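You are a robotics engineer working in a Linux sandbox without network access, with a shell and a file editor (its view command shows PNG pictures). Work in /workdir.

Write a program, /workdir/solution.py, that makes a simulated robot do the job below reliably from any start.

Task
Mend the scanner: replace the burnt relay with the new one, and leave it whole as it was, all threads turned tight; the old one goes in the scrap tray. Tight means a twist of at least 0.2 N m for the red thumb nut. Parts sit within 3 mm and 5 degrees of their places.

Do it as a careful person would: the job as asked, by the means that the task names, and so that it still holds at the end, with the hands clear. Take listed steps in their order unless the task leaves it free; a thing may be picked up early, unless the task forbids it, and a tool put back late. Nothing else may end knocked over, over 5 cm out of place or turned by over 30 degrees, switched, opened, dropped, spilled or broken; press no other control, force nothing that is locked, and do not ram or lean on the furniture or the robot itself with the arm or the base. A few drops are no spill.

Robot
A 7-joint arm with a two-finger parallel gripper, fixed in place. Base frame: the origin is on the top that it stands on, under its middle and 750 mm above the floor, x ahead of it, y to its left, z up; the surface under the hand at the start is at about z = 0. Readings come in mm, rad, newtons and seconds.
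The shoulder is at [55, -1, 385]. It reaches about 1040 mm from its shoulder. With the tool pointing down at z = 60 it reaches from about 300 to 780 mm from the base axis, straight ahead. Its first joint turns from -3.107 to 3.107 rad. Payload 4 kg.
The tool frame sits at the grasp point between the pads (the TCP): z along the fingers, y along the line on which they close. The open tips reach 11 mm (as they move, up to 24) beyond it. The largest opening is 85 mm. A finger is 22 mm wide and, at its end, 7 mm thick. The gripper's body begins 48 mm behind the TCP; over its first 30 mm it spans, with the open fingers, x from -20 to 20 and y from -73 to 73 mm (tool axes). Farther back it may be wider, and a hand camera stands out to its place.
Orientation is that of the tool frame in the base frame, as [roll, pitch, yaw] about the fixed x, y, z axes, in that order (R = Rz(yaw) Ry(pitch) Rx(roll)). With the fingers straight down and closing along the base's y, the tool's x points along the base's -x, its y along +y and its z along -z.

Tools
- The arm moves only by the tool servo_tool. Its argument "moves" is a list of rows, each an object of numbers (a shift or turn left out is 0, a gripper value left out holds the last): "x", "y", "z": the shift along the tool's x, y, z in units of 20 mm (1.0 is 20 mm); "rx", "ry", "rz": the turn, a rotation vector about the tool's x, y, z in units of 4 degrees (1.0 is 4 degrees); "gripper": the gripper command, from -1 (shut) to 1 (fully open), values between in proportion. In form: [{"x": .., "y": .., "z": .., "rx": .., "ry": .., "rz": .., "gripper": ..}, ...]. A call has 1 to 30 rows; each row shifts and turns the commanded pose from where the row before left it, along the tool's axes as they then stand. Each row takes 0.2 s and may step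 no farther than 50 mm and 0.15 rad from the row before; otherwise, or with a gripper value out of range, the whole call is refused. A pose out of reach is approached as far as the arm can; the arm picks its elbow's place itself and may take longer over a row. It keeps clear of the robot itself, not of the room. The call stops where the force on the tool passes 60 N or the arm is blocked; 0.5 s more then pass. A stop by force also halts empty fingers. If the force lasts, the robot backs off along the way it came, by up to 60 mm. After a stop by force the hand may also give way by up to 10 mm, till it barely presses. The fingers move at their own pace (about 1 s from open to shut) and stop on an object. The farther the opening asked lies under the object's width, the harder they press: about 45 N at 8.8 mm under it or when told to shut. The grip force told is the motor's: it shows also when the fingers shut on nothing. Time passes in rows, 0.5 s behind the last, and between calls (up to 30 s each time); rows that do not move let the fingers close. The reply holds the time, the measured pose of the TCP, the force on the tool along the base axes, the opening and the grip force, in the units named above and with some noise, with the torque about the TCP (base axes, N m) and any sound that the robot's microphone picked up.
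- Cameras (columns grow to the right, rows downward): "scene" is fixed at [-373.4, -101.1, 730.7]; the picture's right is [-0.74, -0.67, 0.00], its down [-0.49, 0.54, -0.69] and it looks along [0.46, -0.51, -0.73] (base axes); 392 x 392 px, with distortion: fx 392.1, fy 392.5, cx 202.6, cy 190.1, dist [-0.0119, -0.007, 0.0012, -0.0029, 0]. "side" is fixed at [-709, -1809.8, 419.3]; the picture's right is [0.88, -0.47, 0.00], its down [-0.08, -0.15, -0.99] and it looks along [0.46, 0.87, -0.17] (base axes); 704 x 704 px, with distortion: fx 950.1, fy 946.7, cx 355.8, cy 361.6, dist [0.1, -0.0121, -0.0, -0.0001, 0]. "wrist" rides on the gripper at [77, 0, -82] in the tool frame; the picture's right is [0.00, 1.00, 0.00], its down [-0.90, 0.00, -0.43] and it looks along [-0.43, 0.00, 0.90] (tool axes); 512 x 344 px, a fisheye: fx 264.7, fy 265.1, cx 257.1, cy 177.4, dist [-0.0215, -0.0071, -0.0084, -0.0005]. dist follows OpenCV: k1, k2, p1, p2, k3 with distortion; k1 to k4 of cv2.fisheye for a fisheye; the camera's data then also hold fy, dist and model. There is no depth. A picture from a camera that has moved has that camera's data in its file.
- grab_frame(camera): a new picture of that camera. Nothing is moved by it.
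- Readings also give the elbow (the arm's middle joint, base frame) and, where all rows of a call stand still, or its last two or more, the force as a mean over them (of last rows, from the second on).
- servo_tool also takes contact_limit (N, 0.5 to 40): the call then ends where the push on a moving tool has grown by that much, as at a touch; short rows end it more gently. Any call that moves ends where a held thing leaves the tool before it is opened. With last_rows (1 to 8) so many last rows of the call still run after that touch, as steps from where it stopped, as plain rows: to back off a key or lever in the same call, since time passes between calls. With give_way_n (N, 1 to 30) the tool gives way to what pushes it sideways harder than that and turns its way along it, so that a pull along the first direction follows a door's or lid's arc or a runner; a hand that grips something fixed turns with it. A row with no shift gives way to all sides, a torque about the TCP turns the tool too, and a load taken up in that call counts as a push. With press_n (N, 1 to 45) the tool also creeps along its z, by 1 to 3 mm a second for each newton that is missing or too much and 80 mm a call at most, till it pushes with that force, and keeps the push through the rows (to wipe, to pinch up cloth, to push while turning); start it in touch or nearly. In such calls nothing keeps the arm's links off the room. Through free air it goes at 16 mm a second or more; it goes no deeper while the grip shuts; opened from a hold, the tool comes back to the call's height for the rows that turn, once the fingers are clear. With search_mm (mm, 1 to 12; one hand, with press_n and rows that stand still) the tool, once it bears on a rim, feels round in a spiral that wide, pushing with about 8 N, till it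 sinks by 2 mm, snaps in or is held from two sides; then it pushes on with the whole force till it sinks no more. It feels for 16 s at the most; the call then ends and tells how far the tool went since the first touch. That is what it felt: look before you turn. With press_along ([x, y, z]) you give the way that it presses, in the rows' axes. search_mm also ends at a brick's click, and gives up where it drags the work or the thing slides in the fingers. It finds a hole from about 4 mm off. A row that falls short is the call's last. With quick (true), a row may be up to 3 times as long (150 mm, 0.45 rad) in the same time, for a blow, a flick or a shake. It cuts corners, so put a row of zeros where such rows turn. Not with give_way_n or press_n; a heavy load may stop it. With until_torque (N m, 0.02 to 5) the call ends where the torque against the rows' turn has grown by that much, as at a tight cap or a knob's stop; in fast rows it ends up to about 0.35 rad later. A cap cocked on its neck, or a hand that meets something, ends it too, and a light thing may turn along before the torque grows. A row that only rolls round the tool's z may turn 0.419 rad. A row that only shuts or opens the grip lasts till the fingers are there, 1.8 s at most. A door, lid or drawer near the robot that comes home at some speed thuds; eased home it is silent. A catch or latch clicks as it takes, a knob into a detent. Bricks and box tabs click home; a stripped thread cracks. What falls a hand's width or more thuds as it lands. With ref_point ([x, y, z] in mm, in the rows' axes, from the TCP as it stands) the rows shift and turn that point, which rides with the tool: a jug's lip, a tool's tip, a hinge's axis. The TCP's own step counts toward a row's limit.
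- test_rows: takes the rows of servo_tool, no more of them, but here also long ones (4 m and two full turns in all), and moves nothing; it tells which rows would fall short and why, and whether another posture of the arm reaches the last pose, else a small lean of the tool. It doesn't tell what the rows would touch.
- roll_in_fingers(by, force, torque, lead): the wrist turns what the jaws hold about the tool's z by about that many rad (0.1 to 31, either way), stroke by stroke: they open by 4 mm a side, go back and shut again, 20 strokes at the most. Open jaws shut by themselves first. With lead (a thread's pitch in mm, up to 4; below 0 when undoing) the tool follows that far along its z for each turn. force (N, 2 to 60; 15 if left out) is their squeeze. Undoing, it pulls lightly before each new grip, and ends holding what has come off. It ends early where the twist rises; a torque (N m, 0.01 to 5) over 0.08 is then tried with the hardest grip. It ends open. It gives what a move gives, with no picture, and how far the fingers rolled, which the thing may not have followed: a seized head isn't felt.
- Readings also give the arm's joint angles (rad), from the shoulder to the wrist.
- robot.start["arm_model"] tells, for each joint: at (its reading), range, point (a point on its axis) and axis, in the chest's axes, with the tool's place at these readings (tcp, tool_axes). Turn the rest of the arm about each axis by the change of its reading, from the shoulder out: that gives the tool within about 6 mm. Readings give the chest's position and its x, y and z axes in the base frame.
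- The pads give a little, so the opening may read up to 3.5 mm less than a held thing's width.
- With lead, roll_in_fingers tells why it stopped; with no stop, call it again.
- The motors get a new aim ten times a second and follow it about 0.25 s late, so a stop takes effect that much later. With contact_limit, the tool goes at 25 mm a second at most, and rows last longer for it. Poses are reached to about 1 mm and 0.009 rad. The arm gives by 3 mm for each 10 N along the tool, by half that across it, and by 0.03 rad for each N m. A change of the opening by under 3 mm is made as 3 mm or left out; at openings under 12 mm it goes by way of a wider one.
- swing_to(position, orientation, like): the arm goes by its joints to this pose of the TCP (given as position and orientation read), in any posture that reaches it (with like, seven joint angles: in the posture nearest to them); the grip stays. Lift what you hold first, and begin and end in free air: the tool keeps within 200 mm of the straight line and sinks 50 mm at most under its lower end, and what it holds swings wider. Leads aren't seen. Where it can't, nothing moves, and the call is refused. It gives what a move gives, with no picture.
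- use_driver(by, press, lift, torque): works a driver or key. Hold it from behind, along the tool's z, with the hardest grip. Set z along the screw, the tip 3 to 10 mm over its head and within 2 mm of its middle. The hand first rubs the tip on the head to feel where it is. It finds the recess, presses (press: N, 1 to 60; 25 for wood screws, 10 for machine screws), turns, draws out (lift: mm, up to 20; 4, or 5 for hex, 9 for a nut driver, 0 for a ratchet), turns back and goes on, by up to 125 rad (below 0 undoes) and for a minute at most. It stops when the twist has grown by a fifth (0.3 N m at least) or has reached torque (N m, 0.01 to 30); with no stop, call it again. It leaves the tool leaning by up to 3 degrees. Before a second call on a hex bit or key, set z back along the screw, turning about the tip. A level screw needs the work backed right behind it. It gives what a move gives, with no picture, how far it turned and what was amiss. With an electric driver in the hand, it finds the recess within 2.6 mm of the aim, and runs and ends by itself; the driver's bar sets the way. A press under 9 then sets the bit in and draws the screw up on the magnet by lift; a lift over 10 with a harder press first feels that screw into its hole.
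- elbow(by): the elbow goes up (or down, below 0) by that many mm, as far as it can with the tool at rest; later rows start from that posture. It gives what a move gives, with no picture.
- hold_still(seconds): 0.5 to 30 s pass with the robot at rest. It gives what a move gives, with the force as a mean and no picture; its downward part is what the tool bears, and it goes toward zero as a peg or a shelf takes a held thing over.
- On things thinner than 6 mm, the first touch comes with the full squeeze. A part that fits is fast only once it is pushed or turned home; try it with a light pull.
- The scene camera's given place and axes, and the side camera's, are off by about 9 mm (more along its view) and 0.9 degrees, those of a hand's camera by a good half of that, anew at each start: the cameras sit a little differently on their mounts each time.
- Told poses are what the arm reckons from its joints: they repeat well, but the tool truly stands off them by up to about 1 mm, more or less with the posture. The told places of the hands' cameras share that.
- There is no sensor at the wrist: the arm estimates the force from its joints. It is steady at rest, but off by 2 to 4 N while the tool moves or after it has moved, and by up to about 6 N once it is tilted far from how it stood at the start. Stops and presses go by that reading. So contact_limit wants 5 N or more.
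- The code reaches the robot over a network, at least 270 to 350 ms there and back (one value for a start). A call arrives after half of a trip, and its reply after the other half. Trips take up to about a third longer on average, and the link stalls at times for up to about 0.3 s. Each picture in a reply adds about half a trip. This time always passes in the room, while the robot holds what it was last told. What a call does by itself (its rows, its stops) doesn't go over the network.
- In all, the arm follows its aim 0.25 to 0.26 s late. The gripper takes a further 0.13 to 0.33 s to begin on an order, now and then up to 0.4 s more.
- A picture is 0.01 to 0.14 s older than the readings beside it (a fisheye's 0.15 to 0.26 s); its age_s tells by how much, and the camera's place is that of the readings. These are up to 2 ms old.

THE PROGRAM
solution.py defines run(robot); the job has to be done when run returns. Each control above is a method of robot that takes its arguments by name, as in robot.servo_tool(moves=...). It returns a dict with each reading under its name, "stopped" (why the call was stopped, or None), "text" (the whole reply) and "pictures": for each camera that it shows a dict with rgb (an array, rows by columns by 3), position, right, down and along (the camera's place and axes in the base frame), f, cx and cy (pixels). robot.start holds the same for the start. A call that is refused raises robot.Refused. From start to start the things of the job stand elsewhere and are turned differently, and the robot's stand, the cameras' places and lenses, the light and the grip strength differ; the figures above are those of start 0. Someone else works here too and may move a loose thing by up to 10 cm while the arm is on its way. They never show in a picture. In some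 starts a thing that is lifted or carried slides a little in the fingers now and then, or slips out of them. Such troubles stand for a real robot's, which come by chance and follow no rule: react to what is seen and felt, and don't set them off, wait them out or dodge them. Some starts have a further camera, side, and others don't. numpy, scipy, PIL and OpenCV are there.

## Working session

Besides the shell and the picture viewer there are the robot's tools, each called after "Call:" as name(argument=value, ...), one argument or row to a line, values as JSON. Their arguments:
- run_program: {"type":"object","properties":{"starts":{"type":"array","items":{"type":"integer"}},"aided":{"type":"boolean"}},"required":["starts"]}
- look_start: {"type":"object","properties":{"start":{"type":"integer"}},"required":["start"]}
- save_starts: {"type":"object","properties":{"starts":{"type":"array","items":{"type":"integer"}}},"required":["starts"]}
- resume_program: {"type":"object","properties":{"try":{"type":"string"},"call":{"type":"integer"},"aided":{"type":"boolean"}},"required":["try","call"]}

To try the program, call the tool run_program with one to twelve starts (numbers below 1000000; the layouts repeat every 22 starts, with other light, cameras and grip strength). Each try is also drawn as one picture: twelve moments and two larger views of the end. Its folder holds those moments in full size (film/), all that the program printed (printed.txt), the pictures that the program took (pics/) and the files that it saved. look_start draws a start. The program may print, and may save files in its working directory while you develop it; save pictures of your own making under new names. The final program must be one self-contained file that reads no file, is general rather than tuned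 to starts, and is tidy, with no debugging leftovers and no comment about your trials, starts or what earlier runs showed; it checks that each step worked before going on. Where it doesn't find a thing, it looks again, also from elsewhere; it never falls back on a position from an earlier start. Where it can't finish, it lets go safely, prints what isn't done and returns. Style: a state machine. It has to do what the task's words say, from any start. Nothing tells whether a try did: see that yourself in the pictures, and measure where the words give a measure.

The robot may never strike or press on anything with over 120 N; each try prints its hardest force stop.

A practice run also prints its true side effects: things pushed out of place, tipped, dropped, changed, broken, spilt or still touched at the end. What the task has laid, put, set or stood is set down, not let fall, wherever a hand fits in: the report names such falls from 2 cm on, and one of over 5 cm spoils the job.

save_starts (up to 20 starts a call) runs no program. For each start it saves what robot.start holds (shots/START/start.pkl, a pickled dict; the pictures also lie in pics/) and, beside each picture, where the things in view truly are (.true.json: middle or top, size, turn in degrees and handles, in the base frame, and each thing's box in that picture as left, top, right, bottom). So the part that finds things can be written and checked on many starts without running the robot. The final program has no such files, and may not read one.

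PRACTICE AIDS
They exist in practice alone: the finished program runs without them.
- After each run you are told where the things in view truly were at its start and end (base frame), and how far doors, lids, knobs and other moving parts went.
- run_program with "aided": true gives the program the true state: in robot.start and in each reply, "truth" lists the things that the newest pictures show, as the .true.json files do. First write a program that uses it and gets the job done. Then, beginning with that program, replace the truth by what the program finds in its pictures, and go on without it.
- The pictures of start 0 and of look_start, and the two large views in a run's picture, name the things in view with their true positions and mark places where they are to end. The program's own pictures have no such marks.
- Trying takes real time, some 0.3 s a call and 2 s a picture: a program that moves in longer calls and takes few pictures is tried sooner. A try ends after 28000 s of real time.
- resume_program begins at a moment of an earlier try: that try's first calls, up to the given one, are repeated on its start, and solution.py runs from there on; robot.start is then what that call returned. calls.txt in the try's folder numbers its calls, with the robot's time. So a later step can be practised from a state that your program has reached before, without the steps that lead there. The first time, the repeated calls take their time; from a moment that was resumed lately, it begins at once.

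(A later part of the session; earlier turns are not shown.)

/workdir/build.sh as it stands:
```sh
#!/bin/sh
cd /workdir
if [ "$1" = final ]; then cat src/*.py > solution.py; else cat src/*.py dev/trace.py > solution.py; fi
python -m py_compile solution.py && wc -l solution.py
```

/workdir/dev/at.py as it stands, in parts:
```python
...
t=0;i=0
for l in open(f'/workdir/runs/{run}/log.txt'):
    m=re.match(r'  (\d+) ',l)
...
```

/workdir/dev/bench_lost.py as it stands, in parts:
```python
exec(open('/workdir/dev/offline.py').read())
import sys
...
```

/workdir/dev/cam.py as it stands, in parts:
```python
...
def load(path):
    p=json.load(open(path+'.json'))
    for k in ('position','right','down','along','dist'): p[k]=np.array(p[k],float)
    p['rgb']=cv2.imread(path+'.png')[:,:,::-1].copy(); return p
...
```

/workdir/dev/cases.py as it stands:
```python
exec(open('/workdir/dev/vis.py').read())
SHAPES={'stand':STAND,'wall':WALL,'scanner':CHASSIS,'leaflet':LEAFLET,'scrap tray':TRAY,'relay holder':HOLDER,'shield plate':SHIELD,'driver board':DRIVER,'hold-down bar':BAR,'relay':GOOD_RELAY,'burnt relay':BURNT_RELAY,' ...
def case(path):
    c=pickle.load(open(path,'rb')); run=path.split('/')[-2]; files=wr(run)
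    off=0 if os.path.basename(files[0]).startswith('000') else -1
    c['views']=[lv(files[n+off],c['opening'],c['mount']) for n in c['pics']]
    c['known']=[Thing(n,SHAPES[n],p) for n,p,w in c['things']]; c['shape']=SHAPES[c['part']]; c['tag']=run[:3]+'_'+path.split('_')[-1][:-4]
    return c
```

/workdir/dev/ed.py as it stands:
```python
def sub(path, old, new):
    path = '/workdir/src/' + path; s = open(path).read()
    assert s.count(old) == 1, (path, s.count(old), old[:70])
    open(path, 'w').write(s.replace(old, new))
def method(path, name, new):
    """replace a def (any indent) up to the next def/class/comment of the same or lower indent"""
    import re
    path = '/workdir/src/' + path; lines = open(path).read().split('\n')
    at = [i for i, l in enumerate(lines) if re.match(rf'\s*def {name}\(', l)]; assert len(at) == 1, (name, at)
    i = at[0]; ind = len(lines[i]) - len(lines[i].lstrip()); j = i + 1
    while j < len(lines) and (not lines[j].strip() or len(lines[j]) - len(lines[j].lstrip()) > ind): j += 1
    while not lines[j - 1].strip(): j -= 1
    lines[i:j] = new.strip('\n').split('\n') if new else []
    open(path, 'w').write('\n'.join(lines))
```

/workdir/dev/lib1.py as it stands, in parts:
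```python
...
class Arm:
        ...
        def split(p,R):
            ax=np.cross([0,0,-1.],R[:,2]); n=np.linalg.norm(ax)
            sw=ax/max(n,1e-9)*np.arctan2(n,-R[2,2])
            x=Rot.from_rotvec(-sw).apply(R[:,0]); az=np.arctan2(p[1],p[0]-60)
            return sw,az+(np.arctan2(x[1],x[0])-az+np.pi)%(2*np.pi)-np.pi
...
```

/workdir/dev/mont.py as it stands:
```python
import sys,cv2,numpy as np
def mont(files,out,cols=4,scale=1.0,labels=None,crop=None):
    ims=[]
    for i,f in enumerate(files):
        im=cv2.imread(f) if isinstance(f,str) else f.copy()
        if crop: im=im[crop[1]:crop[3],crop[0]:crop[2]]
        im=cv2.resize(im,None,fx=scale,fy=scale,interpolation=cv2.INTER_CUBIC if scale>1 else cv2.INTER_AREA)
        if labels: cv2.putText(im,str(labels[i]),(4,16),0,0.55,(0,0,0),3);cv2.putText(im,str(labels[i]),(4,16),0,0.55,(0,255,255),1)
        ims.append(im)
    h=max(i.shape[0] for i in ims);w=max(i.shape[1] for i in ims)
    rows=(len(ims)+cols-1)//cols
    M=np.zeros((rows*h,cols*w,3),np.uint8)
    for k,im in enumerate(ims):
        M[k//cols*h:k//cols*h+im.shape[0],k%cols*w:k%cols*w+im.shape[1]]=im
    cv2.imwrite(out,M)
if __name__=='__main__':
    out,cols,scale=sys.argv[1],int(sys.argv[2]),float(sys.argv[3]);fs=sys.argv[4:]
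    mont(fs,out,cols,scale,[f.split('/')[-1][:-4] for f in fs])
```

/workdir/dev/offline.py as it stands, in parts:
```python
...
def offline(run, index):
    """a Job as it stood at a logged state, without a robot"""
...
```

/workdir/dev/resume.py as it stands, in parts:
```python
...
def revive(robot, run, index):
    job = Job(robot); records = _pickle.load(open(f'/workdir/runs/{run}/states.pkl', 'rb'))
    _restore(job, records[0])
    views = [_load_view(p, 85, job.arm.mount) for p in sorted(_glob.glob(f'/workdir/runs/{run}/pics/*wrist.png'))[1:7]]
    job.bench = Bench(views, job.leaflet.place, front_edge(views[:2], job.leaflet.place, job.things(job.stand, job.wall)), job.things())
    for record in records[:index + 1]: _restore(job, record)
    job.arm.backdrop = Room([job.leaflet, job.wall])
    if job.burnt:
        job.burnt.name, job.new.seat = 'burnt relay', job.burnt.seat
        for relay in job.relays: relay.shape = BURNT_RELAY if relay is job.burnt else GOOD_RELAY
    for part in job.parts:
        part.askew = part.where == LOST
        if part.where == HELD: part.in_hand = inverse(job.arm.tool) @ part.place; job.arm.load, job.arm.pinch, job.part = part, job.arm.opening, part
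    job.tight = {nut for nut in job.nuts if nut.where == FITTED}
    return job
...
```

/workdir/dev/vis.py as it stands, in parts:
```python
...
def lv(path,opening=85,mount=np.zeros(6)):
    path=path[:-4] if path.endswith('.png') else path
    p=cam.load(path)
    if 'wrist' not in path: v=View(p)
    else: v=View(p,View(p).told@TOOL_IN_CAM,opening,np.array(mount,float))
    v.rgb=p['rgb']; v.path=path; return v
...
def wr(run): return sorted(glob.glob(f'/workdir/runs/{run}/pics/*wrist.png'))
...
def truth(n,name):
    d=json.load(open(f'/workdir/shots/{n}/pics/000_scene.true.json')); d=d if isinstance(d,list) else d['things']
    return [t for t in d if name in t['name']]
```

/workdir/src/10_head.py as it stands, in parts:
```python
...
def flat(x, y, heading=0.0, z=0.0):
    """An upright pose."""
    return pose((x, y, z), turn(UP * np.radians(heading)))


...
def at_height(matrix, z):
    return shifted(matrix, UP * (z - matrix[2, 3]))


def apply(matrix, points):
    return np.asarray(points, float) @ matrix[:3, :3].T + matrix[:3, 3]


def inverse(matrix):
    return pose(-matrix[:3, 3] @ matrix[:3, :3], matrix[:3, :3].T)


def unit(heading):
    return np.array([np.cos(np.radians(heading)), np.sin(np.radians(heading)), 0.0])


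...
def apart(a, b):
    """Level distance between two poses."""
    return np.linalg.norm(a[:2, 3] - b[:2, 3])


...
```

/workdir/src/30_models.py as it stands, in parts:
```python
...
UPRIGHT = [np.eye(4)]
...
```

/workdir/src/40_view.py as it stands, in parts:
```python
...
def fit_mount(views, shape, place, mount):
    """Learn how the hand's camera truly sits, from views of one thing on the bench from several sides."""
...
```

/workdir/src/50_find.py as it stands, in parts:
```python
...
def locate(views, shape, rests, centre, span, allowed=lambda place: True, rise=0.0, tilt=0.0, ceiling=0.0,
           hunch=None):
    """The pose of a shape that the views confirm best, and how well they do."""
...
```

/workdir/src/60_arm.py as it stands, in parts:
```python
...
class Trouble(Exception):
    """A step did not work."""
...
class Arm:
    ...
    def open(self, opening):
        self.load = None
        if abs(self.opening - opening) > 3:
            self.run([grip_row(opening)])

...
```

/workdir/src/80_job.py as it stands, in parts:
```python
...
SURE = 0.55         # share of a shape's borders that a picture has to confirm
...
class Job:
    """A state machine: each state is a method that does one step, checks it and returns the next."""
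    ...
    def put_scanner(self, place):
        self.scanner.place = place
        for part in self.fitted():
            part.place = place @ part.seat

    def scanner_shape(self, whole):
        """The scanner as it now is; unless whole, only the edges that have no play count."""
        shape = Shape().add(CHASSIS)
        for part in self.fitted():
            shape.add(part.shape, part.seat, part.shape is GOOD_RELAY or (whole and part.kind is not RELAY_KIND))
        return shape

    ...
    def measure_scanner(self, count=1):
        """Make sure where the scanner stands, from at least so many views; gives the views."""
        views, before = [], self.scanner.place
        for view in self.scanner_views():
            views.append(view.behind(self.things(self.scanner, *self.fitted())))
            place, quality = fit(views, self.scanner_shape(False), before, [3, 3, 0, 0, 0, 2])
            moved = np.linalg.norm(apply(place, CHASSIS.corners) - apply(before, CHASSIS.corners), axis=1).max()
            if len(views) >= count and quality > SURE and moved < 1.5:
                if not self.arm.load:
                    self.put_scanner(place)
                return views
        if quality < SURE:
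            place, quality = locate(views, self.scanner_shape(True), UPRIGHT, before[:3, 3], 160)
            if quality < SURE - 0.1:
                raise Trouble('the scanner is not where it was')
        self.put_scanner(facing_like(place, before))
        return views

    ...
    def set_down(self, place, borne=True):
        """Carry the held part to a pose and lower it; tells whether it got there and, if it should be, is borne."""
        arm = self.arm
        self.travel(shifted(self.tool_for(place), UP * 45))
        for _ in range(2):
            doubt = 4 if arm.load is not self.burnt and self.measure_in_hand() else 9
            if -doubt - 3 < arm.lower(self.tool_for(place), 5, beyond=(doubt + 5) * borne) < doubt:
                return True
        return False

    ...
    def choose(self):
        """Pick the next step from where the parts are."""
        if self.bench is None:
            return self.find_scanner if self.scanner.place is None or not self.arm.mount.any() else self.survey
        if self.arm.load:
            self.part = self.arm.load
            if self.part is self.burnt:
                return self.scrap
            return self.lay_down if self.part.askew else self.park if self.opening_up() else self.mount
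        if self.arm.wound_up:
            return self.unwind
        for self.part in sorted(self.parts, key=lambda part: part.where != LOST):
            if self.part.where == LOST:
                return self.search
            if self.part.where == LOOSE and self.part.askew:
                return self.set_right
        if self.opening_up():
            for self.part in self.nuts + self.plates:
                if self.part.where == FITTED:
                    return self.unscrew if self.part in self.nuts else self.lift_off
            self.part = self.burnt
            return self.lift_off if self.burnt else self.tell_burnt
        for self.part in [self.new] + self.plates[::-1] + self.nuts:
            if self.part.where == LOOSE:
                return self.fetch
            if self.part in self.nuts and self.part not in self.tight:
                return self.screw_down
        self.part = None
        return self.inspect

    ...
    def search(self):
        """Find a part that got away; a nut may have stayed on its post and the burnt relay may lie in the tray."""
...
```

```bash
cd /workdir && sed -n 1,30p runs/040_start201/log.txt | cut -c1-200; sed -n 107,125p runs/040_start201/log.txt | cut -c1-200; cat dev/offline.py dev/vis.py; grep -h "mount \[" runs/0[23]*/log.txt | awk '{for(i=1;i<=NF;i++) if($i ~ /^q0/) print $i}' | sort | uniq -c | tr '\n' ' '
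```

```text
  0  [ 463.  -291.   376.5] tw-144 ln0.1 F[0.0, 0.0, 0.0] Tz0.0 op85.3 g0.1 q3=0.48 q6=1.35  
    locate shape find_scanner q0.76 at [ 353.26 -150.54    0.      0.      0.      9.07]
  9 look_from<overview<find_scanner [ 557.9 -255.8  334.8] tw0 ln15.0 F[1.3, 0.5, -0.4] Tz0.19 op85.3 g0.1 q3=-0.13 q6=0.90  
    pic 1 look_from<overview<find_scanner op85.3
  12 look_from<overview<find_scanner [ 353.8 -149.4  335.5] tw-0 ln15.2 F[1.2, 0.6, -0.2] Tz0.12 op85.3 g0.0 q3=-0.14 q6=0.73  
    pic 2 look_from<overview<find_scanner op85.3
    locate shape find_scanner q0.84 at [ 349.26 -142.21    3.62    0.      0.      8.88]
  20 look_from<find_scanner [ 349.2 -142.7  179.7] tw-135 ln0.5 F[0.4, 0.8, 1.3] Tz0.2 op85.3 g0.0 q3=-0.04 q6=0.50  
    pic 3 look_from<find_scanner op85.3
  24 look_from<find_scanner [ 348.9 -142.5  180.3] tw-45 ln0.3 F[0.7, 0.8, -0.8] Tz0.12 op85.3 g0.0 q3=-0.49 q6=0.53  
  25 raise_elbow<look_from<find_scanner [ 349.2 -142.4  180.5] tw-45 ln0.3 F[0.3, 0.5, -0.8] Tz0.18 op85.3 g0.0 q3=-0.32 q6=0.50  out of reach, approached as far as the arm can: row 1
    pic 4 look_from<find_scanner op85.3
  30 look_from<find_scanner [ 349.2 -142.3  180.1] tw45 ln0.1 F[0.4, 0.3, 0.1] Tz0.05 op85.3 g0.0 q3=-0.74 q6=0.61  
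  32 raise_elbow<look_from<find_scanner [ 348.8 -142.5  179.8] tw45 ln0.1 F[1.4, 0.1, 0.2] Tz0.06 op85.3 g0.1 q3=-0.45 q6=0.53  out of reach, approached as far as the arm can: row 1
    pic 5 look_from<find_scanner op85.3
  36 look_from<find_scanner [ 349.5 -142.5  180.6] tw135 ln0.1 F[1.2, 0.0, 1.2] Tz-0.01 op85.3 g0.2 q3=-0.87 q6=0.68  
  38 raise_elbow<look_from<find_scanner [ 349.  -142.7  180.4] tw135 ln0.1 F[1.4, 0.6, -0.6] Tz0.05 op85.3 g0.0 q3=-0.15 q6=0.50  out of reach, approached as far as the arm can: row 1
    pic 6 look_from<find_scanner op85.3
    mount [ 1.95  2.    5.52 -0.94  0.39 -0.24] q0.57 at [ 347.7  -140.61    0.      0.      0.      9.02]
    mount [ 1.95  2.    5.51 -0.94  0.39 -0.25] q0.57 at [ 347.7  -140.61    0.      0.      0.      9.03]
    locate LEAFLET spot<survey q0.86 at [441.23  30.8    0.     0.     0.    -0.4 ]
    locate TRAY spot<survey q0.78 at [ 609.29  -69.32    0.      0.      0.   -110.75]
    locate HOLDER spot<survey q0.91 at [ 605.29 -236.17    0.      0.      0.    146.28]
    locate GOOD_RELAY spot<survey q0.83 at [ 613.47 -268.94    7.95    1.14   90.      0.  ]
== set_right new relay
  52 look_from<look_closely<find [ 612.4 -212.4  105. ] tw135 ln0.2 F[0.6, 0.6, 0.1] Tz0.19 op85.3 g0.0 q3=-0.13 q6=0.88 eg253 
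    pic 7 look_from<look_closely<find op85.3
  56 look_from<look_closely<find [ 683.  -246.8  106.2] tw45 ln0.2 F[1.0, -0.5, 0.6] Tz0.01 op85.3 g0.0 q3=0.23 q6=1.14 eg234 
    pic 8 look_from<look_closely<find op85.3
  60 look_from<look_closely<find [ 647.1 -322.4  106.5] tw-45 ln0.4 F[1.2, 1.2, 0.6] Tz0.08 op85.3 g0.1 q3=0.56 q6=1.18 eg222 
== unscrew first thumb nut
  270 look_from<scanner_views<measure_scanner [ 347.8 -139.9  169.9] tw35 ln0.1 F[0.9, 1.4, 0.6] Tz0.06 op43.5 g0.0 q3=0.15 q6=0.45 eg245 
    pic 25 look_from<scanner_views<measure_scanner op43.5
    fit shape measure_scanner<unscrew q0.64 d[-0.    0.04  0.    0.    0.    0.03] at [ 347.69 -140.57    0.      0.      0.      9.05]
    can_follow stroke_range<unscrew True
  274 reach_for<unscrew [ 260.8 -154.9  170.9] tw0 ln0.0 F[1.6, -0.3, -0.2] Tz0.21 op43.5 g0.0 q3=0.34 q6=0.36 eg243 
  276 open<reach_for<unscrew [ 260.8 -155.1  171. ] tw0 ln0.1 F[2.0, -0.6, 0.1] Tz0.24 op40.9 g0.1 q3=0.34 q6=0.35 eg243 
    pic 26 make_sure_of<reach_for<unscrew op40.9
    fit shape make_sure_of<reach_for<unscrew q0.61 d[-0.33  0.28  0.    0.    0.   -0.02] at [ 347.32 -140.34    0.      0.      0.      9.03]
  279 feel<lower<reach_for [ 261.2 -154.5  125. ] tw-0 ln0.0 F[1.3, 0.6, 0.6] Tz0.16 op40.9 g0.0 q3=0.13 q6=0.14 eg297 
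  280 steer<reach_for<unscrew [ 260.9 -154.5  120.5] tw-0 ln0.0 F[0.9, 1.0, 2.1] Tz0.26 op40.9 g0.0 q3=0.10 q6=0.12 eg303 
  283 turn_back<unscrew [ 260.8 -154.8  121. ] tw-130 ln0.2 F[0.4, 2.1, 1.0] Tz0.14 op40.9 g0.1 q3=0.78 q6=0.46 eg209 
  287 stroke<unscrew [ 254.6 -155.4  120.9] tw131 ln0.8 F[-9.1, -1.7, -2.5] Tz0.26 op24.9 g51.3 q3=-0.18 q6=0.15 eg333 
  292 turn_back<unscrew [ 260.1 -154.7  121.8] tw-131 ln0.1 F[0.2, 1.0, 1.1] Tz0.05 op40.3 g0.0 q3=0.68 q6=0.40 eg225 
  293 steer<turn_back<unscrew [ 261.  -153.7  121.7] tw-130 ln0.1 F[0.0, 0.9, 0.0] Tz0.13 op40.3 g0.0 q3=0.68 q6=0.40 eg224 
  294 steer<turn_back<unscrew [ 260.5 -154.4  121.8] tw-130 ln0.2 F[-0.4, 1.9, 0.1] Tz0.12 op40.3 g0.6 q3=0.68 q6=0.40 eg223 
  298 stroke<unscrew [ 254.7 -152.1  122. ] tw130 ln0.9 F[-9.7, 6.3, 0.7] Tz0.15 op24.9 g42.2 q3=-0.21 q6=0.17 eg334 
  303 turn_back<unscrew [ 260.9 -154.4  123.2] tw-131 ln0.4 F[-0.9, 1.3, 0.9] Tz0.26 op40.9 g0.6 q3=0.68 q6=0.39 eg222 
  304 steer<turn_back<unscrew [ 261.  -154.5  122.3] tw-130 ln0.3 F[-0.3, 1.4, 1.4] Tz0.15 op40.9 g0.6 q3=0.67 q6=0.39 eg228 
exec(open('/workdir/dev/cases.py').read())
import time
def offline(run, index):
    """a Job as it stood at a logged state, without a robot"""
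    n=int(run.split('start')[1])
    class R:
        start=pickle.load(open(f'/workdir/shots/{n if os.path.exists(f"/workdir/shots/{n}") else n%22}/start.pkl','rb')); Refused=KeyError
    g=dict(globals()); g['_pickle']=pickle; exec(open('/workdir/dev/resume.py').read(),g)
    job=g['revive'](R,run,index); job.arm.can_follow=lambda *a: True
    return job
import sys,glob,json,os,pickle,re
sys.path.insert(0,'/workdir/dev')
from mont import mont
import cam
for f in sorted(glob.glob('/workdir/src/*.py')): exec(compile(open(f).read(),f,'exec'),globals())
np.set_printoptions(precision=2,suppress=True,linewidth=170)
_d=pickle.load(open('/workdir/shots/0/start.pkl','rb')); _p=_d['pictures']['wrist']
TOOL_IN_CAM=inverse(pose(_p['position'],np.array([_p[k] for k in ('right','down','along')]).T))@pose(_d['position'],Rotation.from_euler('xyz',_d['orientation']).as_matrix())
def lv(path,opening=85,mount=np.zeros(6)):
    path=path[:-4] if path.endswith('.png') else path
    p=cam.load(path)
    if 'wrist' not in path: v=View(p)
    else: v=View(p,View(p).told@TOOL_IN_CAM,opening,np.array(mount,float))
    v.rgb=p['rgb']; v.path=path; return v
def draw(view,items,k=2,crop=True,reach=2,pad=12):
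    im=cv2.resize((255*(view.rgb[:,:,::-1]/255.)**0.8).astype(np.uint8),None,fx=k,fy=k,interpolation=cv2.INTER_CUBIC); al=[]
    for shape,place in items:
        b=Borders(view,shape,place,reach); uv=view.project(apply(place,b.points)); al.append(uv)
        for u,s,o in zip(uv,b.strength,b.offsets):
            col=(0,255,255) if s>.3 and abs(o)<.6 else (255,0,255) if s>.3 else (0,0,255)
            cv2.circle(im,tuple(np.round(((u+.5)*k-.5)*16).astype(int)),16,col,-1,cv2.LINE_AA,4)
    al=np.vstack(al)
    if crop and len(al):
        lo=np.maximum(al.min(0)-pad,0).astype(int)*k; hi=(al.max(0)+pad).astype(int)*k; im=im[lo[1]:hi[1],lo[0]:hi[0]]
    return im
def wr(run): return sorted(glob.glob(f'/workdir/runs/{run}/pics/*wrist.png'))
def vec(T): return np.array([*T[:3,3],*np.degrees(Rotation.from_matrix(T[:3,:3]).as_euler('xyz'))])
def truth(n,name):
    d=json.load(open(f'/workdir/shots/{n}/pics/000_scene.true.json')); d=d if isinstance(d,list) else d['things']
    return [t for t in d if name in t['name']]
      1 q0.54       2 q0.77       1 q0.78       3 q0.79       6 q0.80      12 q0.81      18 q0.82      37 q0.83      31 q0.84      28 q0.85      10 q0.86       5 q0.87       4 q0.88 
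```

```bash
cd /workdir && cat > dev/bench_mount.py <<'E'
exec(open('/workdir/dev/vis.py').read())
import time
part=int(sys.argv[1]); seen={}
for d in sorted(glob.glob('/workdir/runs/0[234]*_start*')):
    run=os.path.basename(d); n=int(run.split('start')[1])
    if int(run[:3])>=26 and len(wr(run))>60 and os.path.exists(d+'/calls.txt'): seen[n]=run
class R:
    start=pickle.load(open('/workdir/shots/0/start.pkl','rb'))
job=Job(R); shape=job.scanner_shape(True)
for n,run in sorted(seen.items())[part::2]:
    t=truth(n%22,'relay scanner')[0]; T=flat(*t['middle'][:2],t['turn'] if 'turn' in t else t['turn_deg'])
    views=[lv(p) for p in wr(run)[1:7]]; high,low=views[:2],views[2:]
    place,q0=locate(high[1:],shape,[flat(0,0,0,z) for z in (-14,0,14)],T[:3,3],150,rise=10)
    mount=np.append(-place[2,3]*high[1].told[2,:3],np.zeros(3)); place=at_height(place,0); out=[]; t0=time.time()
    for dx,dy in ((0,0),(8,0),(-8,0),(0,8),(0,-8)):
        m,p,q=fit_mount(low+high,shape,place@flat(dx,dy),mount); out.append(f'{q:.2f}/{apart(p,T):.1f}')
    print(run,f'q0 {q0:.2f} off {apply(inverse(T),place[:3,3])[:2]}',*out,f'{time.time()-t0:.0f}s',flush=True)
E
python - <<'E'
import json
d=json.load(open('/workdir/shots/3/pics/000_scene.true.json')); print((d if isinstance(d,list) else d['things'])[0])
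E
ls runs/039_start201/pics | head -14; ls runs/040_start201/pics | head -14
```

```text
{'name': 'relay scanner', 'centre': [339.0, -141.0, 54.0], 'size': [236.0, 126.0, 107.0], 'yaw': 9.0, 'tilt': 0, 'foot_top_z': [0.0, 107.0], 'box': [141, 179, 267, 256]}
000_scene.json
000_scene.png
000_side.json
000_side.png
000_wrist.json
000_wrist.png
001_scene.json
001_scene.png
004_wrist.json
004_wrist.png
006_wrist.json
006_wrist.png
009_wrist.json
009_wrist.png
000_scene.json
000_scene.png
000_side.json
000_side.png
000_wrist.json
000_wrist.png
001_scene.json
001_scene.png
004_wrist.json
004_wrist.png
006_wrist.json
006_wrist.png
009_wrist.json
009_wrist.png
```

```bash
cd /workdir && sed -i "s/T=flat(\*t\['middle'\].*/T=flat(*t['centre'][:2],t['yaw'])/" dev/bench_mount.py && (export OMP_NUM_THREADS=1; timeout 560 python dev/bench_mount.py 0 > /tmp/m0 2>&1 & timeout 560 python dev/bench_mount.py 1 > /tmp/m1 2>&1; wait); cat /tmp/m0 /tmp/m1
```

```text
032_start0 q0 0.79 off [ 0.77 -6.97] 0.84/0.5 0.51/5.9 0.84/0.5 0.84/0.5 0.44/8.1 3s
034_start2 q0 0.87 off [5.25 1.32] 0.83/1.2 0.83/1.2 0.49/6.8 0.83/1.2 0.83/1.2 4s
032_start4 q0 0.89 off [ 1.45 -0.74] 0.84/1.0 0.58/7.0 0.58/9.0 0.84/1.0 0.84/1.0 4s
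034_start6 q0 0.87 off [0.85 2.56] 0.77/1.7 0.77/1.7 0.54/6.9 0.77/1.7 0.77/1.7 3s
032_start8 q0 0.92 off [-2.51  3.82] 0.85/1.1 0.85/1.1 0.48/7.2 0.85/1.1 0.85/1.1 4s
032_start10 q0 0.83 off [ 3.39 -1.88] 0.85/0.2 0.55/8.3 0.85/0.2 0.85/0.2 0.85/0.2 3s
034_start12 q0 0.87 off [-2.01  0.86] 0.85/0.4 0.85/0.4 0.53/7.7 0.85/0.4 0.85/0.4 5s
033_start14 q0 0.21 off [-4.22 -1.34] 0.23/1.2 0.23/1.2 0.17/3.7 0.23/1.2 0.18/5.8 3s
034_start17 q0 0.90 off [3.98 4.14] 0.85/0.9 0.85/0.9 0.48/7.2 0.85/0.9 0.85/0.9 4s
034_start21 q0 0.91 off [ 1.73 -3.77] 0.84/0.3 0.49/7.7 0.84/0.3 0.84/0.3 0.84/0.3 4s
029_start45 q0 0.79 off [ 0.41 -1.72] 0.83/0.5 0.53/8.2 0.54/7.7 0.83/0.5 0.83/0.5 3s
028_start48 q0 0.89 off [-0.44  0.53] 0.79/0.3 0.54/7.8 0.53/8.2 0.79/0.3 0.79/0.3 4s
029_start50 q0 0.89 off [ 2.28 -1.87] 0.82/0.5 0.82/0.5 0.57/7.9 0.82/0.5 0.82/0.5 5s
029_start52 q0 0.90 off [1.6  3.68] 0.87/0.4 0.51/7.7 0.87/0.4 0.87/0.4 0.87/0.4 4s
029_start55 q0 0.76 off [-5.82 -2.5 ] 0.83/0.2 0.83/0.2 0.45/7.9 0.83/0.2 0.83/0.2 4s
029_start61 q0 0.91 off [ 3.9  -1.62] 0.84/1.0 0.48/7.4 0.84/1.0 0.84/1.0 0.84/1.0 4s
031_start103 q0 0.88 off [ 4.66 -0.58] 0.80/1.2 0.57/8.4 0.80/1.2 0.80/1.2 0.80/1.2 4s
031_start106 q0 0.90 off [-4.4  -9.14] 0.84/0.6 0.53/6.2 0.42/11.6 0.84/0.6 0.44/12.3 4s
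030_start108 q0 0.90 off [-5.78  3.07] 0.84/0.8 0.84/0.8 0.56/8.7 0.84/0.8 0.84/0.8 3s
031_start112 q0 0.91 off [ 3.06 -3.68] 0.85/0.1 0.85/0.1 0.50/8.1 0.85/0.1 0.85/0.1 4s
031_start119 q0 0.93 off [-4.59 -5.29] 0.83/0.5 0.83/0.5 0.54/7.6 0.83/0.5 0.52/6.2 4s
031_start122 q0 0.85 off [-1.97 -8.08] 0.81/1.9 0.51/7.7 0.81/1.9 0.49/6.6 0.81/1.9 4s
030_start124 q0 0.92 off [-0.84 -2.  ] 0.87/0.3 0.51/7.6 0.51/8.3 0.87/0.3 0.87/0.3 4s
040_start201 q0 0.84 off [ 9.95 -2.81] 0.57/8.7 0.41/16.7 0.84/1.2 0.39/11.3 0.44/12.4 3s
039_start203 q0 0.91 off [-1.5   9.93] 0.50/8.1 0.41/11.8 0.43/11.1 0.87/0.6 0.50/8.1 4s
039_start205 q0 0.72 off [-4.67 -4.06] 0.80/1.2 0.80/1.2 0.49/8.7 0.80/1.2 0.80/1.2 4s
039_start207 q0 0.78 off [-1.72  7.32] 0.80/0.6 0.80/0.6 0.52/8.1 0.49/6.1 0.80/0.6 4s
039_start209 q0 0.71 off [1.51 3.88] 0.77/0.3 0.77/0.3 0.46/8.2 0.77/0.3 0.77/0.3 3s
032_start1 q0 0.79 off [3.6  7.12] 0.84/0.6 0.53/7.9 0.84/0.6 0.52/6.1 0.84/0.6 4s
034_start3 q0 0.93 off [-1.24 -0.46] 0.88/0.2 0.52/7.7 0.52/8.2 0.88/0.2 0.88/0.2 3s
032_start5 q0 0.90 off [4.51 3.42] 0.83/0.9 0.83/0.9 0.51/8.7 0.83/0.9 0.83/0.9 4s
034_start7 q0 0.78 off [0.93 1.84] 0.83/0.6 0.50/8.3 0.50/7.7 0.83/0.6 0.83/0.6 4s
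034_start9 q0 0.84 off [ 3.3  -2.05] 0.83/0.3 0.55/7.7 0.83/0.3 0.83/0.3 0.83/0.3 3s
032_start11 q0 0.84 off [0.09 4.43] 0.82/0.5 0.48/7.8 0.82/0.5 0.82/0.5 0.82/0.5 3s
032_start13 q0 0.92 off [-8.1   0.19] 0.84/0.4 0.84/0.4 0.57/7.8 0.41/11.0 0.39/10.7 3s
034_start15 q0 0.90 off [ 0.45 -2.73] 0.84/0.5 0.60/8.6 0.59/7.6 0.84/0.5 0.84/0.5 4s
032_start20 q0 0.87 off [3.6  6.31] 0.86/0.8 0.86/0.8 0.52/8.4 0.86/0.8 0.86/0.8 3s
028_start44 q0 0.87 off [-0.02  3.44] 0.86/0.7 0.53/8.6 0.53/7.6 0.86/0.7 0.86/0.7 3s
028_start47 q0 0.86 off [ 7.35 -3.85] 0.85/1.9 0.53/9.9 0.85/1.9 0.85/1.9 0.85/1.9 4s
028_start49 q0 0.87 off [4.96 1.03] 0.84/0.5 0.84/0.5 0.50/8.1 0.84/0.5 0.84/0.5 4s
029_start51 q0 0.75 off [-3.23 -0.35] 0.82/0.7 0.82/0.7 0.49/7.5 0.82/0.7 0.82/0.7 4s
029_start54 q0 0.81 off [ 7.88 -7.24] 0.82/0.3 0.44/16.0 0.82/0.3 0.45/7.9 0.38/11.2 6s
029_start57 q0 0.89 off [6.38 0.86] 0.81/0.5 0.81/0.5 0.49/8.0 0.81/0.5 0.81/0.5 5s
030_start102 q0 0.91 off [0.62 6.72] 0.84/0.2 0.50/8.0 0.84/0.2 0.54/6.0 0.84/0.2 4s
031_start104 q0 0.91 off [-5.02  1.65] 0.83/1.0 0.57/8.2 0.83/1.0 0.83/1.0 0.83/1.0 4s
030_start107 q0 0.87 off [ 2.73 -0.28] 0.82/0.4 0.49/7.9 0.82/0.4 0.82/0.4 0.82/0.4 3s
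031_start109 q0 0.90 off [5.46 2.32] 0.81/0.3 0.49/7.9 0.81/0.3 0.81/0.3 0.81/0.3 4s
031_start113 q0 0.83 off [-0.86 -2.1 ] 0.85/0.8 0.85/0.8 0.51/7.5 0.85/0.8 0.85/0.8 4s
031_start121 q0 0.75 off [-3.16 -7.33] 0.83/0.3 0.83/0.3 0.45/8.1 0.83/0.3 0.52/5.6 3s
031_start123 q0 0.88 off [2.24 5.89] 0.83/0.3 0.49/8.0 0.83/0.3 0.53/6.1 0.83/0.3 4s
039_start200 q0 0.89 off [ 2.87 -0.79] 0.84/0.4 0.84/0.4 0.51/8.3 0.84/0.4 0.84/0.4 3s
039_start202 q0 0.88 off [ 3.55 -0.2 ] 0.83/0.6 0.56/8.0 0.83/0.6 0.83/0.6 0.83/0.6 3s
039_start204 q0 0.88 off [-1.85  4.52] 0.83/0.4 0.56/7.9 0.83/0.4 0.83/0.4 0.83/0.4 4s
039_start206 q0 0.92 off [1.77 3.54] 0.84/0.6 0.84/0.6 0.50/8.2 0.84/0.6 0.84/0.6 4s
040_start208 q0 0.79 off [-2.26  1.93] 0.84/0.5 0.54/7.8 0.53/8.1 0.84/0.5 0.84/0.5 4s
```

```bash
cd /workdir && python - <<'E'
exec(open('dev/ed.py').read())
sub('80_job.py', """        for _ in range(2):
            mount, place, quality = fit_mount(self.low_views + self.high_views, shape, place, mount)
        if quality < SURE:
            raise Trouble('the views of the scanner disagree')
""", """        views = self.low_views + self.high_views
        # The edges of the board and of the base run side by side, so a single fit could take one for the other.
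        starts = (place @ flat(x, y) for x, y in itertools.product((0, -8, 8), repeat=2))
        mount, place, _ = max((fit_mount(views, shape, start, mount) for start in starts), key=lambda found: found[2])
        mount, place, quality = fit_mount(views, shape, place, mount)
        if quality < SURE + 0.1:
            raise Trouble('the views of the scanner disagree')
""")
sub('80_job.py', """        if quality < SURE:
            place, quality = locate(views, self.scanner_shape(True), UPRIGHT, before[:3, 3], 160)
""", """        if quality < SURE + 0.1:
            place, quality = locate(views, self.scanner_shape(True), UPRIGHT, before[:3, 3], 160, hunch=place)
""")
E
python - <<'E'
import re,glob,numpy as np
# how often the changed branch of measure_scanner would be taken in the logged runs
n=0;low=[]
for f in glob.glob('/workdir/runs/0[234]*/log.txt'):
    if int(f.split('/')[3][:3])<26: continue
    L=[l for l in open(f) if 'measure_scanner' in l or l.startswith('==')]
    for i,l in enumerate(L):
        if 'fit shape measure_scanner' in l:
            n+=1; q=float(re.search(r' q([\d.]+)',l).group(1)); d=[float(x) for x in re.search(r'd\[(.*?)\]',l).group(1).split()]
            mv=np.hypot(d[0],d[1])+abs(d[5])*2.3
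            if (q<0.55 or mv>1.5) and 'fit shape' in L[i-3 if i>2 else 0]: low.append((f.split('/')[3],q,round(mv,1)))
print(n,len(low),low)
E
```

```text
1439 38 [('029_start55', 0.54, np.float64(0.4)), ('031_start113', 0.5, np.float64(0.3)), ('031_start123', 0.54, np.float64(0.5)), ('030_start124', 0.47, np.float64(0.2)), ('028_start15', 0.52, np.float64(0.5)), ('034_start17', 0.54, np.float64(0.4)), ('034_start9', 0.52, np.float64(0.4)), ('029_start54', 0.46, np.float64(0.6)), ('029_start54', 0.8, np.float64(1.7)), ('033_start14', 0.5, np.float64(0.1)), ('027_start21', 0.45, np.float64(0.6)), ('032_start11', 0.47, np.float64(0.2)), ('031_start106', 0.49, np.float64(0.3)), ('034_start21', 0.5, np.float64(0.5)), ('029_start57', 0.52, np.float64(0.3)), ('034_start6', 0.39, np.float64(0.3)), ('027_start12', 0.52, np.float64(0.5)), ('031_start103', 0.5, np.float64(0.5)), ('032_start4', 0.53, np.float64(0.2)), ('031_start104', 0.49, np.float64(0.9)), ('030_start108', 0.53, np.float64(0.7)), ('040_start208', 0.52, np.float64(0.7)), ('031_start122', 0.49, np.float64(1.0)), ('029_start52', 0.54, np.float64(0.1)), ('027_start9', 0.52, np.float64(0.9)), ('029_start51', 0.81, np.float64(2.2)), ('040_start201', 0.85, np.float64(10.5)), ('032_start13', 0.53, np.float64(0.6)), ('032_start0', 0.54, np.float64(0.4)), ('028_start48', 0.51, np.float64(0.5)), ('034_start12', 0.51, np.float64(0.3)), ('030_start107', 0.51, np.float64(0.4)), ('030_start107', 0.52, np.float64(0.5)), ('030_start107', 0.49, np.float64(0.5)), ('030_start107', 0.52, np.float64(0.4)), ('029_start50', 0.52, np.float64(0.5)), ('031_start109', 0.49, np.float64(0.8)), ('028_start47', 0.49, np.float64(0.8))]
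```

```bash
cd /workdir && cat > /tmp/t.py <<'E'
exec(open('/workdir/dev/offline.py').read())
rng=np.random.default_rng(1)
for run in ['040_start201','040_start208','031_start103','031_start122','031_start106']:
    recs=pickle.load(open(f'/workdir/runs/{run}/states.pkl','rb'))
    for i,r in enumerate(recs):
        if r[1] not in ('tell_burnt','inspect'): continue
        job=offline(run,i); job.arm.load=None; true=job.scanner.place.copy()
        ops=[float(l.split('op')[-1]) for l in open(f'/workdir/runs/{run}/log.txt') if l.startswith('    pic ')]
        views=[lv(wr(run)[k],ops[k-1],job.arm.mount) for k in (r[0]+1,r[0]+2)]
        job.scanner_views=lambda: iter(views); out=[]
        for d in (5,12,20,50,95):
            a=rng.uniform(0,360); job.put_scanner(true@flat(*(unit(a)*d)[:2],rng.uniform(-10,10)))
            try: job.measure_scanner(); out.append(f'{d}:{apart(job.scanner.place,true):.1f}')
            except Trouble as e: out.append(f'{d}:fail')
        print(run,r[1],*out,flush=True)
E
OMP_NUM_THREADS=1 timeout 560 python /tmp/t.py
```

```text
040_start201 tell_burnt 5:0.2 12:0.2 20:0.2 50:0.2 95:0.2
040_start201 inspect 5:0.3 12:0.7 20:0.7 50:0.7 95:0.7
040_start208 tell_burnt 5:0.8 12:0.8 20:0.8 50:0.8 95:0.8
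040_start208 inspect 5:0.5 12:0.2 20:0.5 50:0.5 95:0.5
031_start103 tell_burnt 5:0.3 12:0.3 20:0.3 50:0.3 95:0.3
031_start103 inspect 5:0.2 12:0.2 20:0.7 50:0.7 95:0.7
031_start122 tell_burnt 5:0.2 12:0.2 20:0.2 50:0.2 95:0.2
031_start122 inspect 5:0.1 12:9.3 20:0.7 50:0.7 95:0.7
031_start106 tell_burnt 5:0.3 12:0.3 20:0.3 50:0.3 95:0.3
031_start106 inspect 5:0.6 12:0.6 20:0.6 50:0.6 95:0.6
```

```bash
cd /workdir && python - <<'E'
exec(open('dev/ed.py').read())
sub('80_job.py', """        if quality < SURE + 0.1:
            place, quality = locate(views, self.scanner_shape(True)""", """        if quality < SURE + 0.1 or moved > 3:
            place, quality = locate(views, self.scanner_shape(True)""")
E
sed -i 's/for d in (5,12,20,50,95)/for d in (4,6,8,10,12,14,17,50)/' /tmp/t.py; OMP_NUM_THREADS=1 timeout 560 python /tmp/t.py
```

```text
040_start201 tell_burnt 4:0.2 6:0.2 8:0.2 10:0.2 12:0.2 14:0.2 17:0.2 50:0.2
040_start201 inspect 4:0.7 6:0.7 8:0.7 10:0.7 12:0.7 14:0.7 17:0.7 50:0.7
040_start208 tell_burnt 4:0.8 6:0.8 8:0.8 10:0.8 12:0.8 14:0.8 17:0.8 50:0.8
040_start208 inspect 4:0.5 6:0.5 8:0.5 10:0.5 12:0.5 14:0.5 17:0.5 50:0.5
031_start103 tell_burnt 4:0.3 6:0.3 8:0.3 10:0.3 12:0.3 14:0.3 17:0.3 50:0.3
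031_start103 inspect 4:0.7 6:0.7 8:0.7 10:0.7 12:0.7 14:0.7 17:0.7 50:0.7
031_start122 tell_burnt 4:0.2 6:0.2 8:0.2 10:0.2 12:0.2 14:0.2 17:0.2 50:0.2
031_start122 inspect 4:0.7 6:0.7 8:0.7 10:0.7 12:0.7 14:0.7 17:0.7 50:0.7
031_start106 tell_burnt 4:0.3 6:0.3 8:0.3 10:0.3 12:0.3 14:0.3 17:0.3 50:0.3
031_start106 inspect 4:0.6 6:0.6 8:0.6 10:0.6 12:0.6 14:0.6 17:0.6 50:0.6
```

```bash
cd /workdir && grep -n "twist_tight" runs/040_start208/log.txt | cut -c1-330; grep "stroke<screw_down" runs/040_start208/log.txt | cut -c1-190; grep roll_in runs/039_start207/calls.txt runs/039_start208/calls.txt; ./build.sh final; awk 'length>120' solution.py; rm -rf src_041 final_038.py.bak; cp -r src src_041
```

```text
549:  1006 twist_tight<screw_down [308.   -0.1 122.9] tw-29 ln0.2 F[0.3, 0.5, 1.7] Tz0.02 op38.7 g0.0 q3=0.05 q6=0.11 eg333 fingers rolled: 0.367 | strokes: 2 | stopped: the twist at the wrist rose to the torque asked for
629:  1179 twist_tight<screw_down [370.2 163.9 122.3] tw-8 ln0.4 F[-0.8, 0.3, 1.1] Tz-0.03 op40.0 g0.0 q3=-0.04 q6=0.34 eg272 fingers rolled: 0.14 | strokes: 2 | stopped: the twist at the wrist rose to the torque asked for
  911 stroke<screw_down [308.7  -0.6 123. ] tw-130 ln0.0 F[1.6, 1.9, 1.7] Tz0.1 op26.0 g34.4 q3=0.37 q6=0.22 eg300 
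  920 stroke<screw_down [308.8  -0.4 122.4] tw-130 ln0.0 F[1.9, 1.7, 3.9] Tz0.08 op24.8 g39.1 q3=0.39 q6=0.23 eg298 
  929 stroke<screw_down [309.2   0.1 122.2] tw-131 ln0.1 F[4.6, 3.1, 2.5] Tz0.02 op26.0 g35.7 q3=0.38 q6=0.22 eg299 
  939 stroke<screw_down [308.7  -0.8 123. ] tw-131 ln0.2 F[1.1, -4.0, 1.8] Tz-0.17 op26.4 g39.0 q3=0.40 q6=0.23 eg296 
  948 stroke<screw_down [309.   -0.4 123. ] tw-131 ln0.2 F[1.0, 0.7, 7.3] Tz-0.05 op26.4 g36.8 q3=0.34 q6=0.20 eg302 
  960 stroke<screw_down [308.5  -0.9 122.9] tw-130 ln0.2 F[1.9, 0.9, 9.2] Tz-0.04 op25.2 g38.7 q3=0.33 q6=0.20 eg304 
  970 stroke<screw_down [308.2  -0.7 123.8] tw-131 ln0.1 F[0.2, 1.3, 6.8] Tz-0.06 op25.2 g32.5 q3=0.36 q6=0.21 eg299 
  981 stroke<screw_down [308.8  -0.4 122.6] tw-131 ln0.1 F[0.8, 1.8, 1.2] Tz-0.05 op26.0 g35.6 q3=0.34 q6=0.20 eg303 
  989 stroke<screw_down [309.2  -0.4 123.4] tw30 ln0.2 F[2.0, -0.7, 2.2] Tz-0.34 op26.8 g37.5 q3=-0.06 q6=0.10 eg337 stopped in row 6: the torque grew by the amount asked; the commanded pose
  1070 stroke<screw_down [370.8 163.4 123.1] tw-130 ln0.2 F[0.7, -2.0, 5.9] Tz0.1 op26.4 g36.5 q3=0.49 q6=0.45 eg181 
  1084 stroke<screw_down [370.9 163.8 123. ] tw-131 ln0.4 F[1.0, -1.6, 5.2] Tz0.0 op24.8 g38.3 q3=0.49 q6=0.45 eg181 
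  1097 stroke<screw_down [370.7 163.7 122.8] tw-130 ln0.4 F[0.9, -2.8, 6.1] Tz-0.11 op25.2 g33.0 q3=0.50 q6=0.45 eg180 
  1107 stroke<screw_down [370.8 163.7 123. ] tw-130 ln0.2 F[3.1, -2.7, 2.5] Tz-0.05 op26.4 g35.3 q3=0.50 q6=0.45 eg181 
  1122 stroke<screw_down [370.9 163.7 122.7] tw-130 ln0.1 F[-1.0, -0.6, 4.4] Tz-0.04 op26.8 g36.7 q3=0.49 q6=0.46 eg183 
  1132 stroke<screw_down [370.8 163.8 121.6] tw-130 ln0.1 F[-1.1, 0.3, 1.9] Tz-0.08 op26.0 g33.8 q3=0.50 q6=0.46 eg182 
  1143 stroke<screw_down [370.7 163.3 122.4] tw-130 ln0.0 F[0.1, -2.0, 4.5] Tz-0.1 op24.8 g32.1 q3=0.50 q6=0.46 eg181 
  1154 stroke<screw_down [370.7 162.8 122.6] tw-130 ln0.2 F[2.5, -2.3, 2.5] Tz0.02 op26.0 g36.3 q3=0.49 q6=0.45 eg182 
  1164 stroke<screw_down [370.7 164.  123. ] tw17 ln0.6 F[-0.7, -1.1, 2.3] Tz-0.35 op26.4 g38.2 q3=-0.13 q6=0.34 eg285 stopped in row 7: the torque grew by the amount asked; the commanded po
runs/039_start207/calls.txt:411 1008.5 s roll_in_fingers
runs/039_start207/calls.txt:462 1135.0 s roll_in_fingers
runs/039_start207/calls.txt:479 1195.6 s roll_in_fingers
runs/039_start207/calls.txt:485 1219.6 s roll_in_fingers
runs/039_start208/calls.txt:413 1035.9 s roll_in_fingers
runs/039_start208/calls.txt:472 1180.2 s roll_in_fingers
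runs/039_start208/calls.txt:480 1205.5 s roll_in_fingers
runs/039_start208/calls.txt:488 1233.5 s roll_in_fingers
1984 solution.py
```

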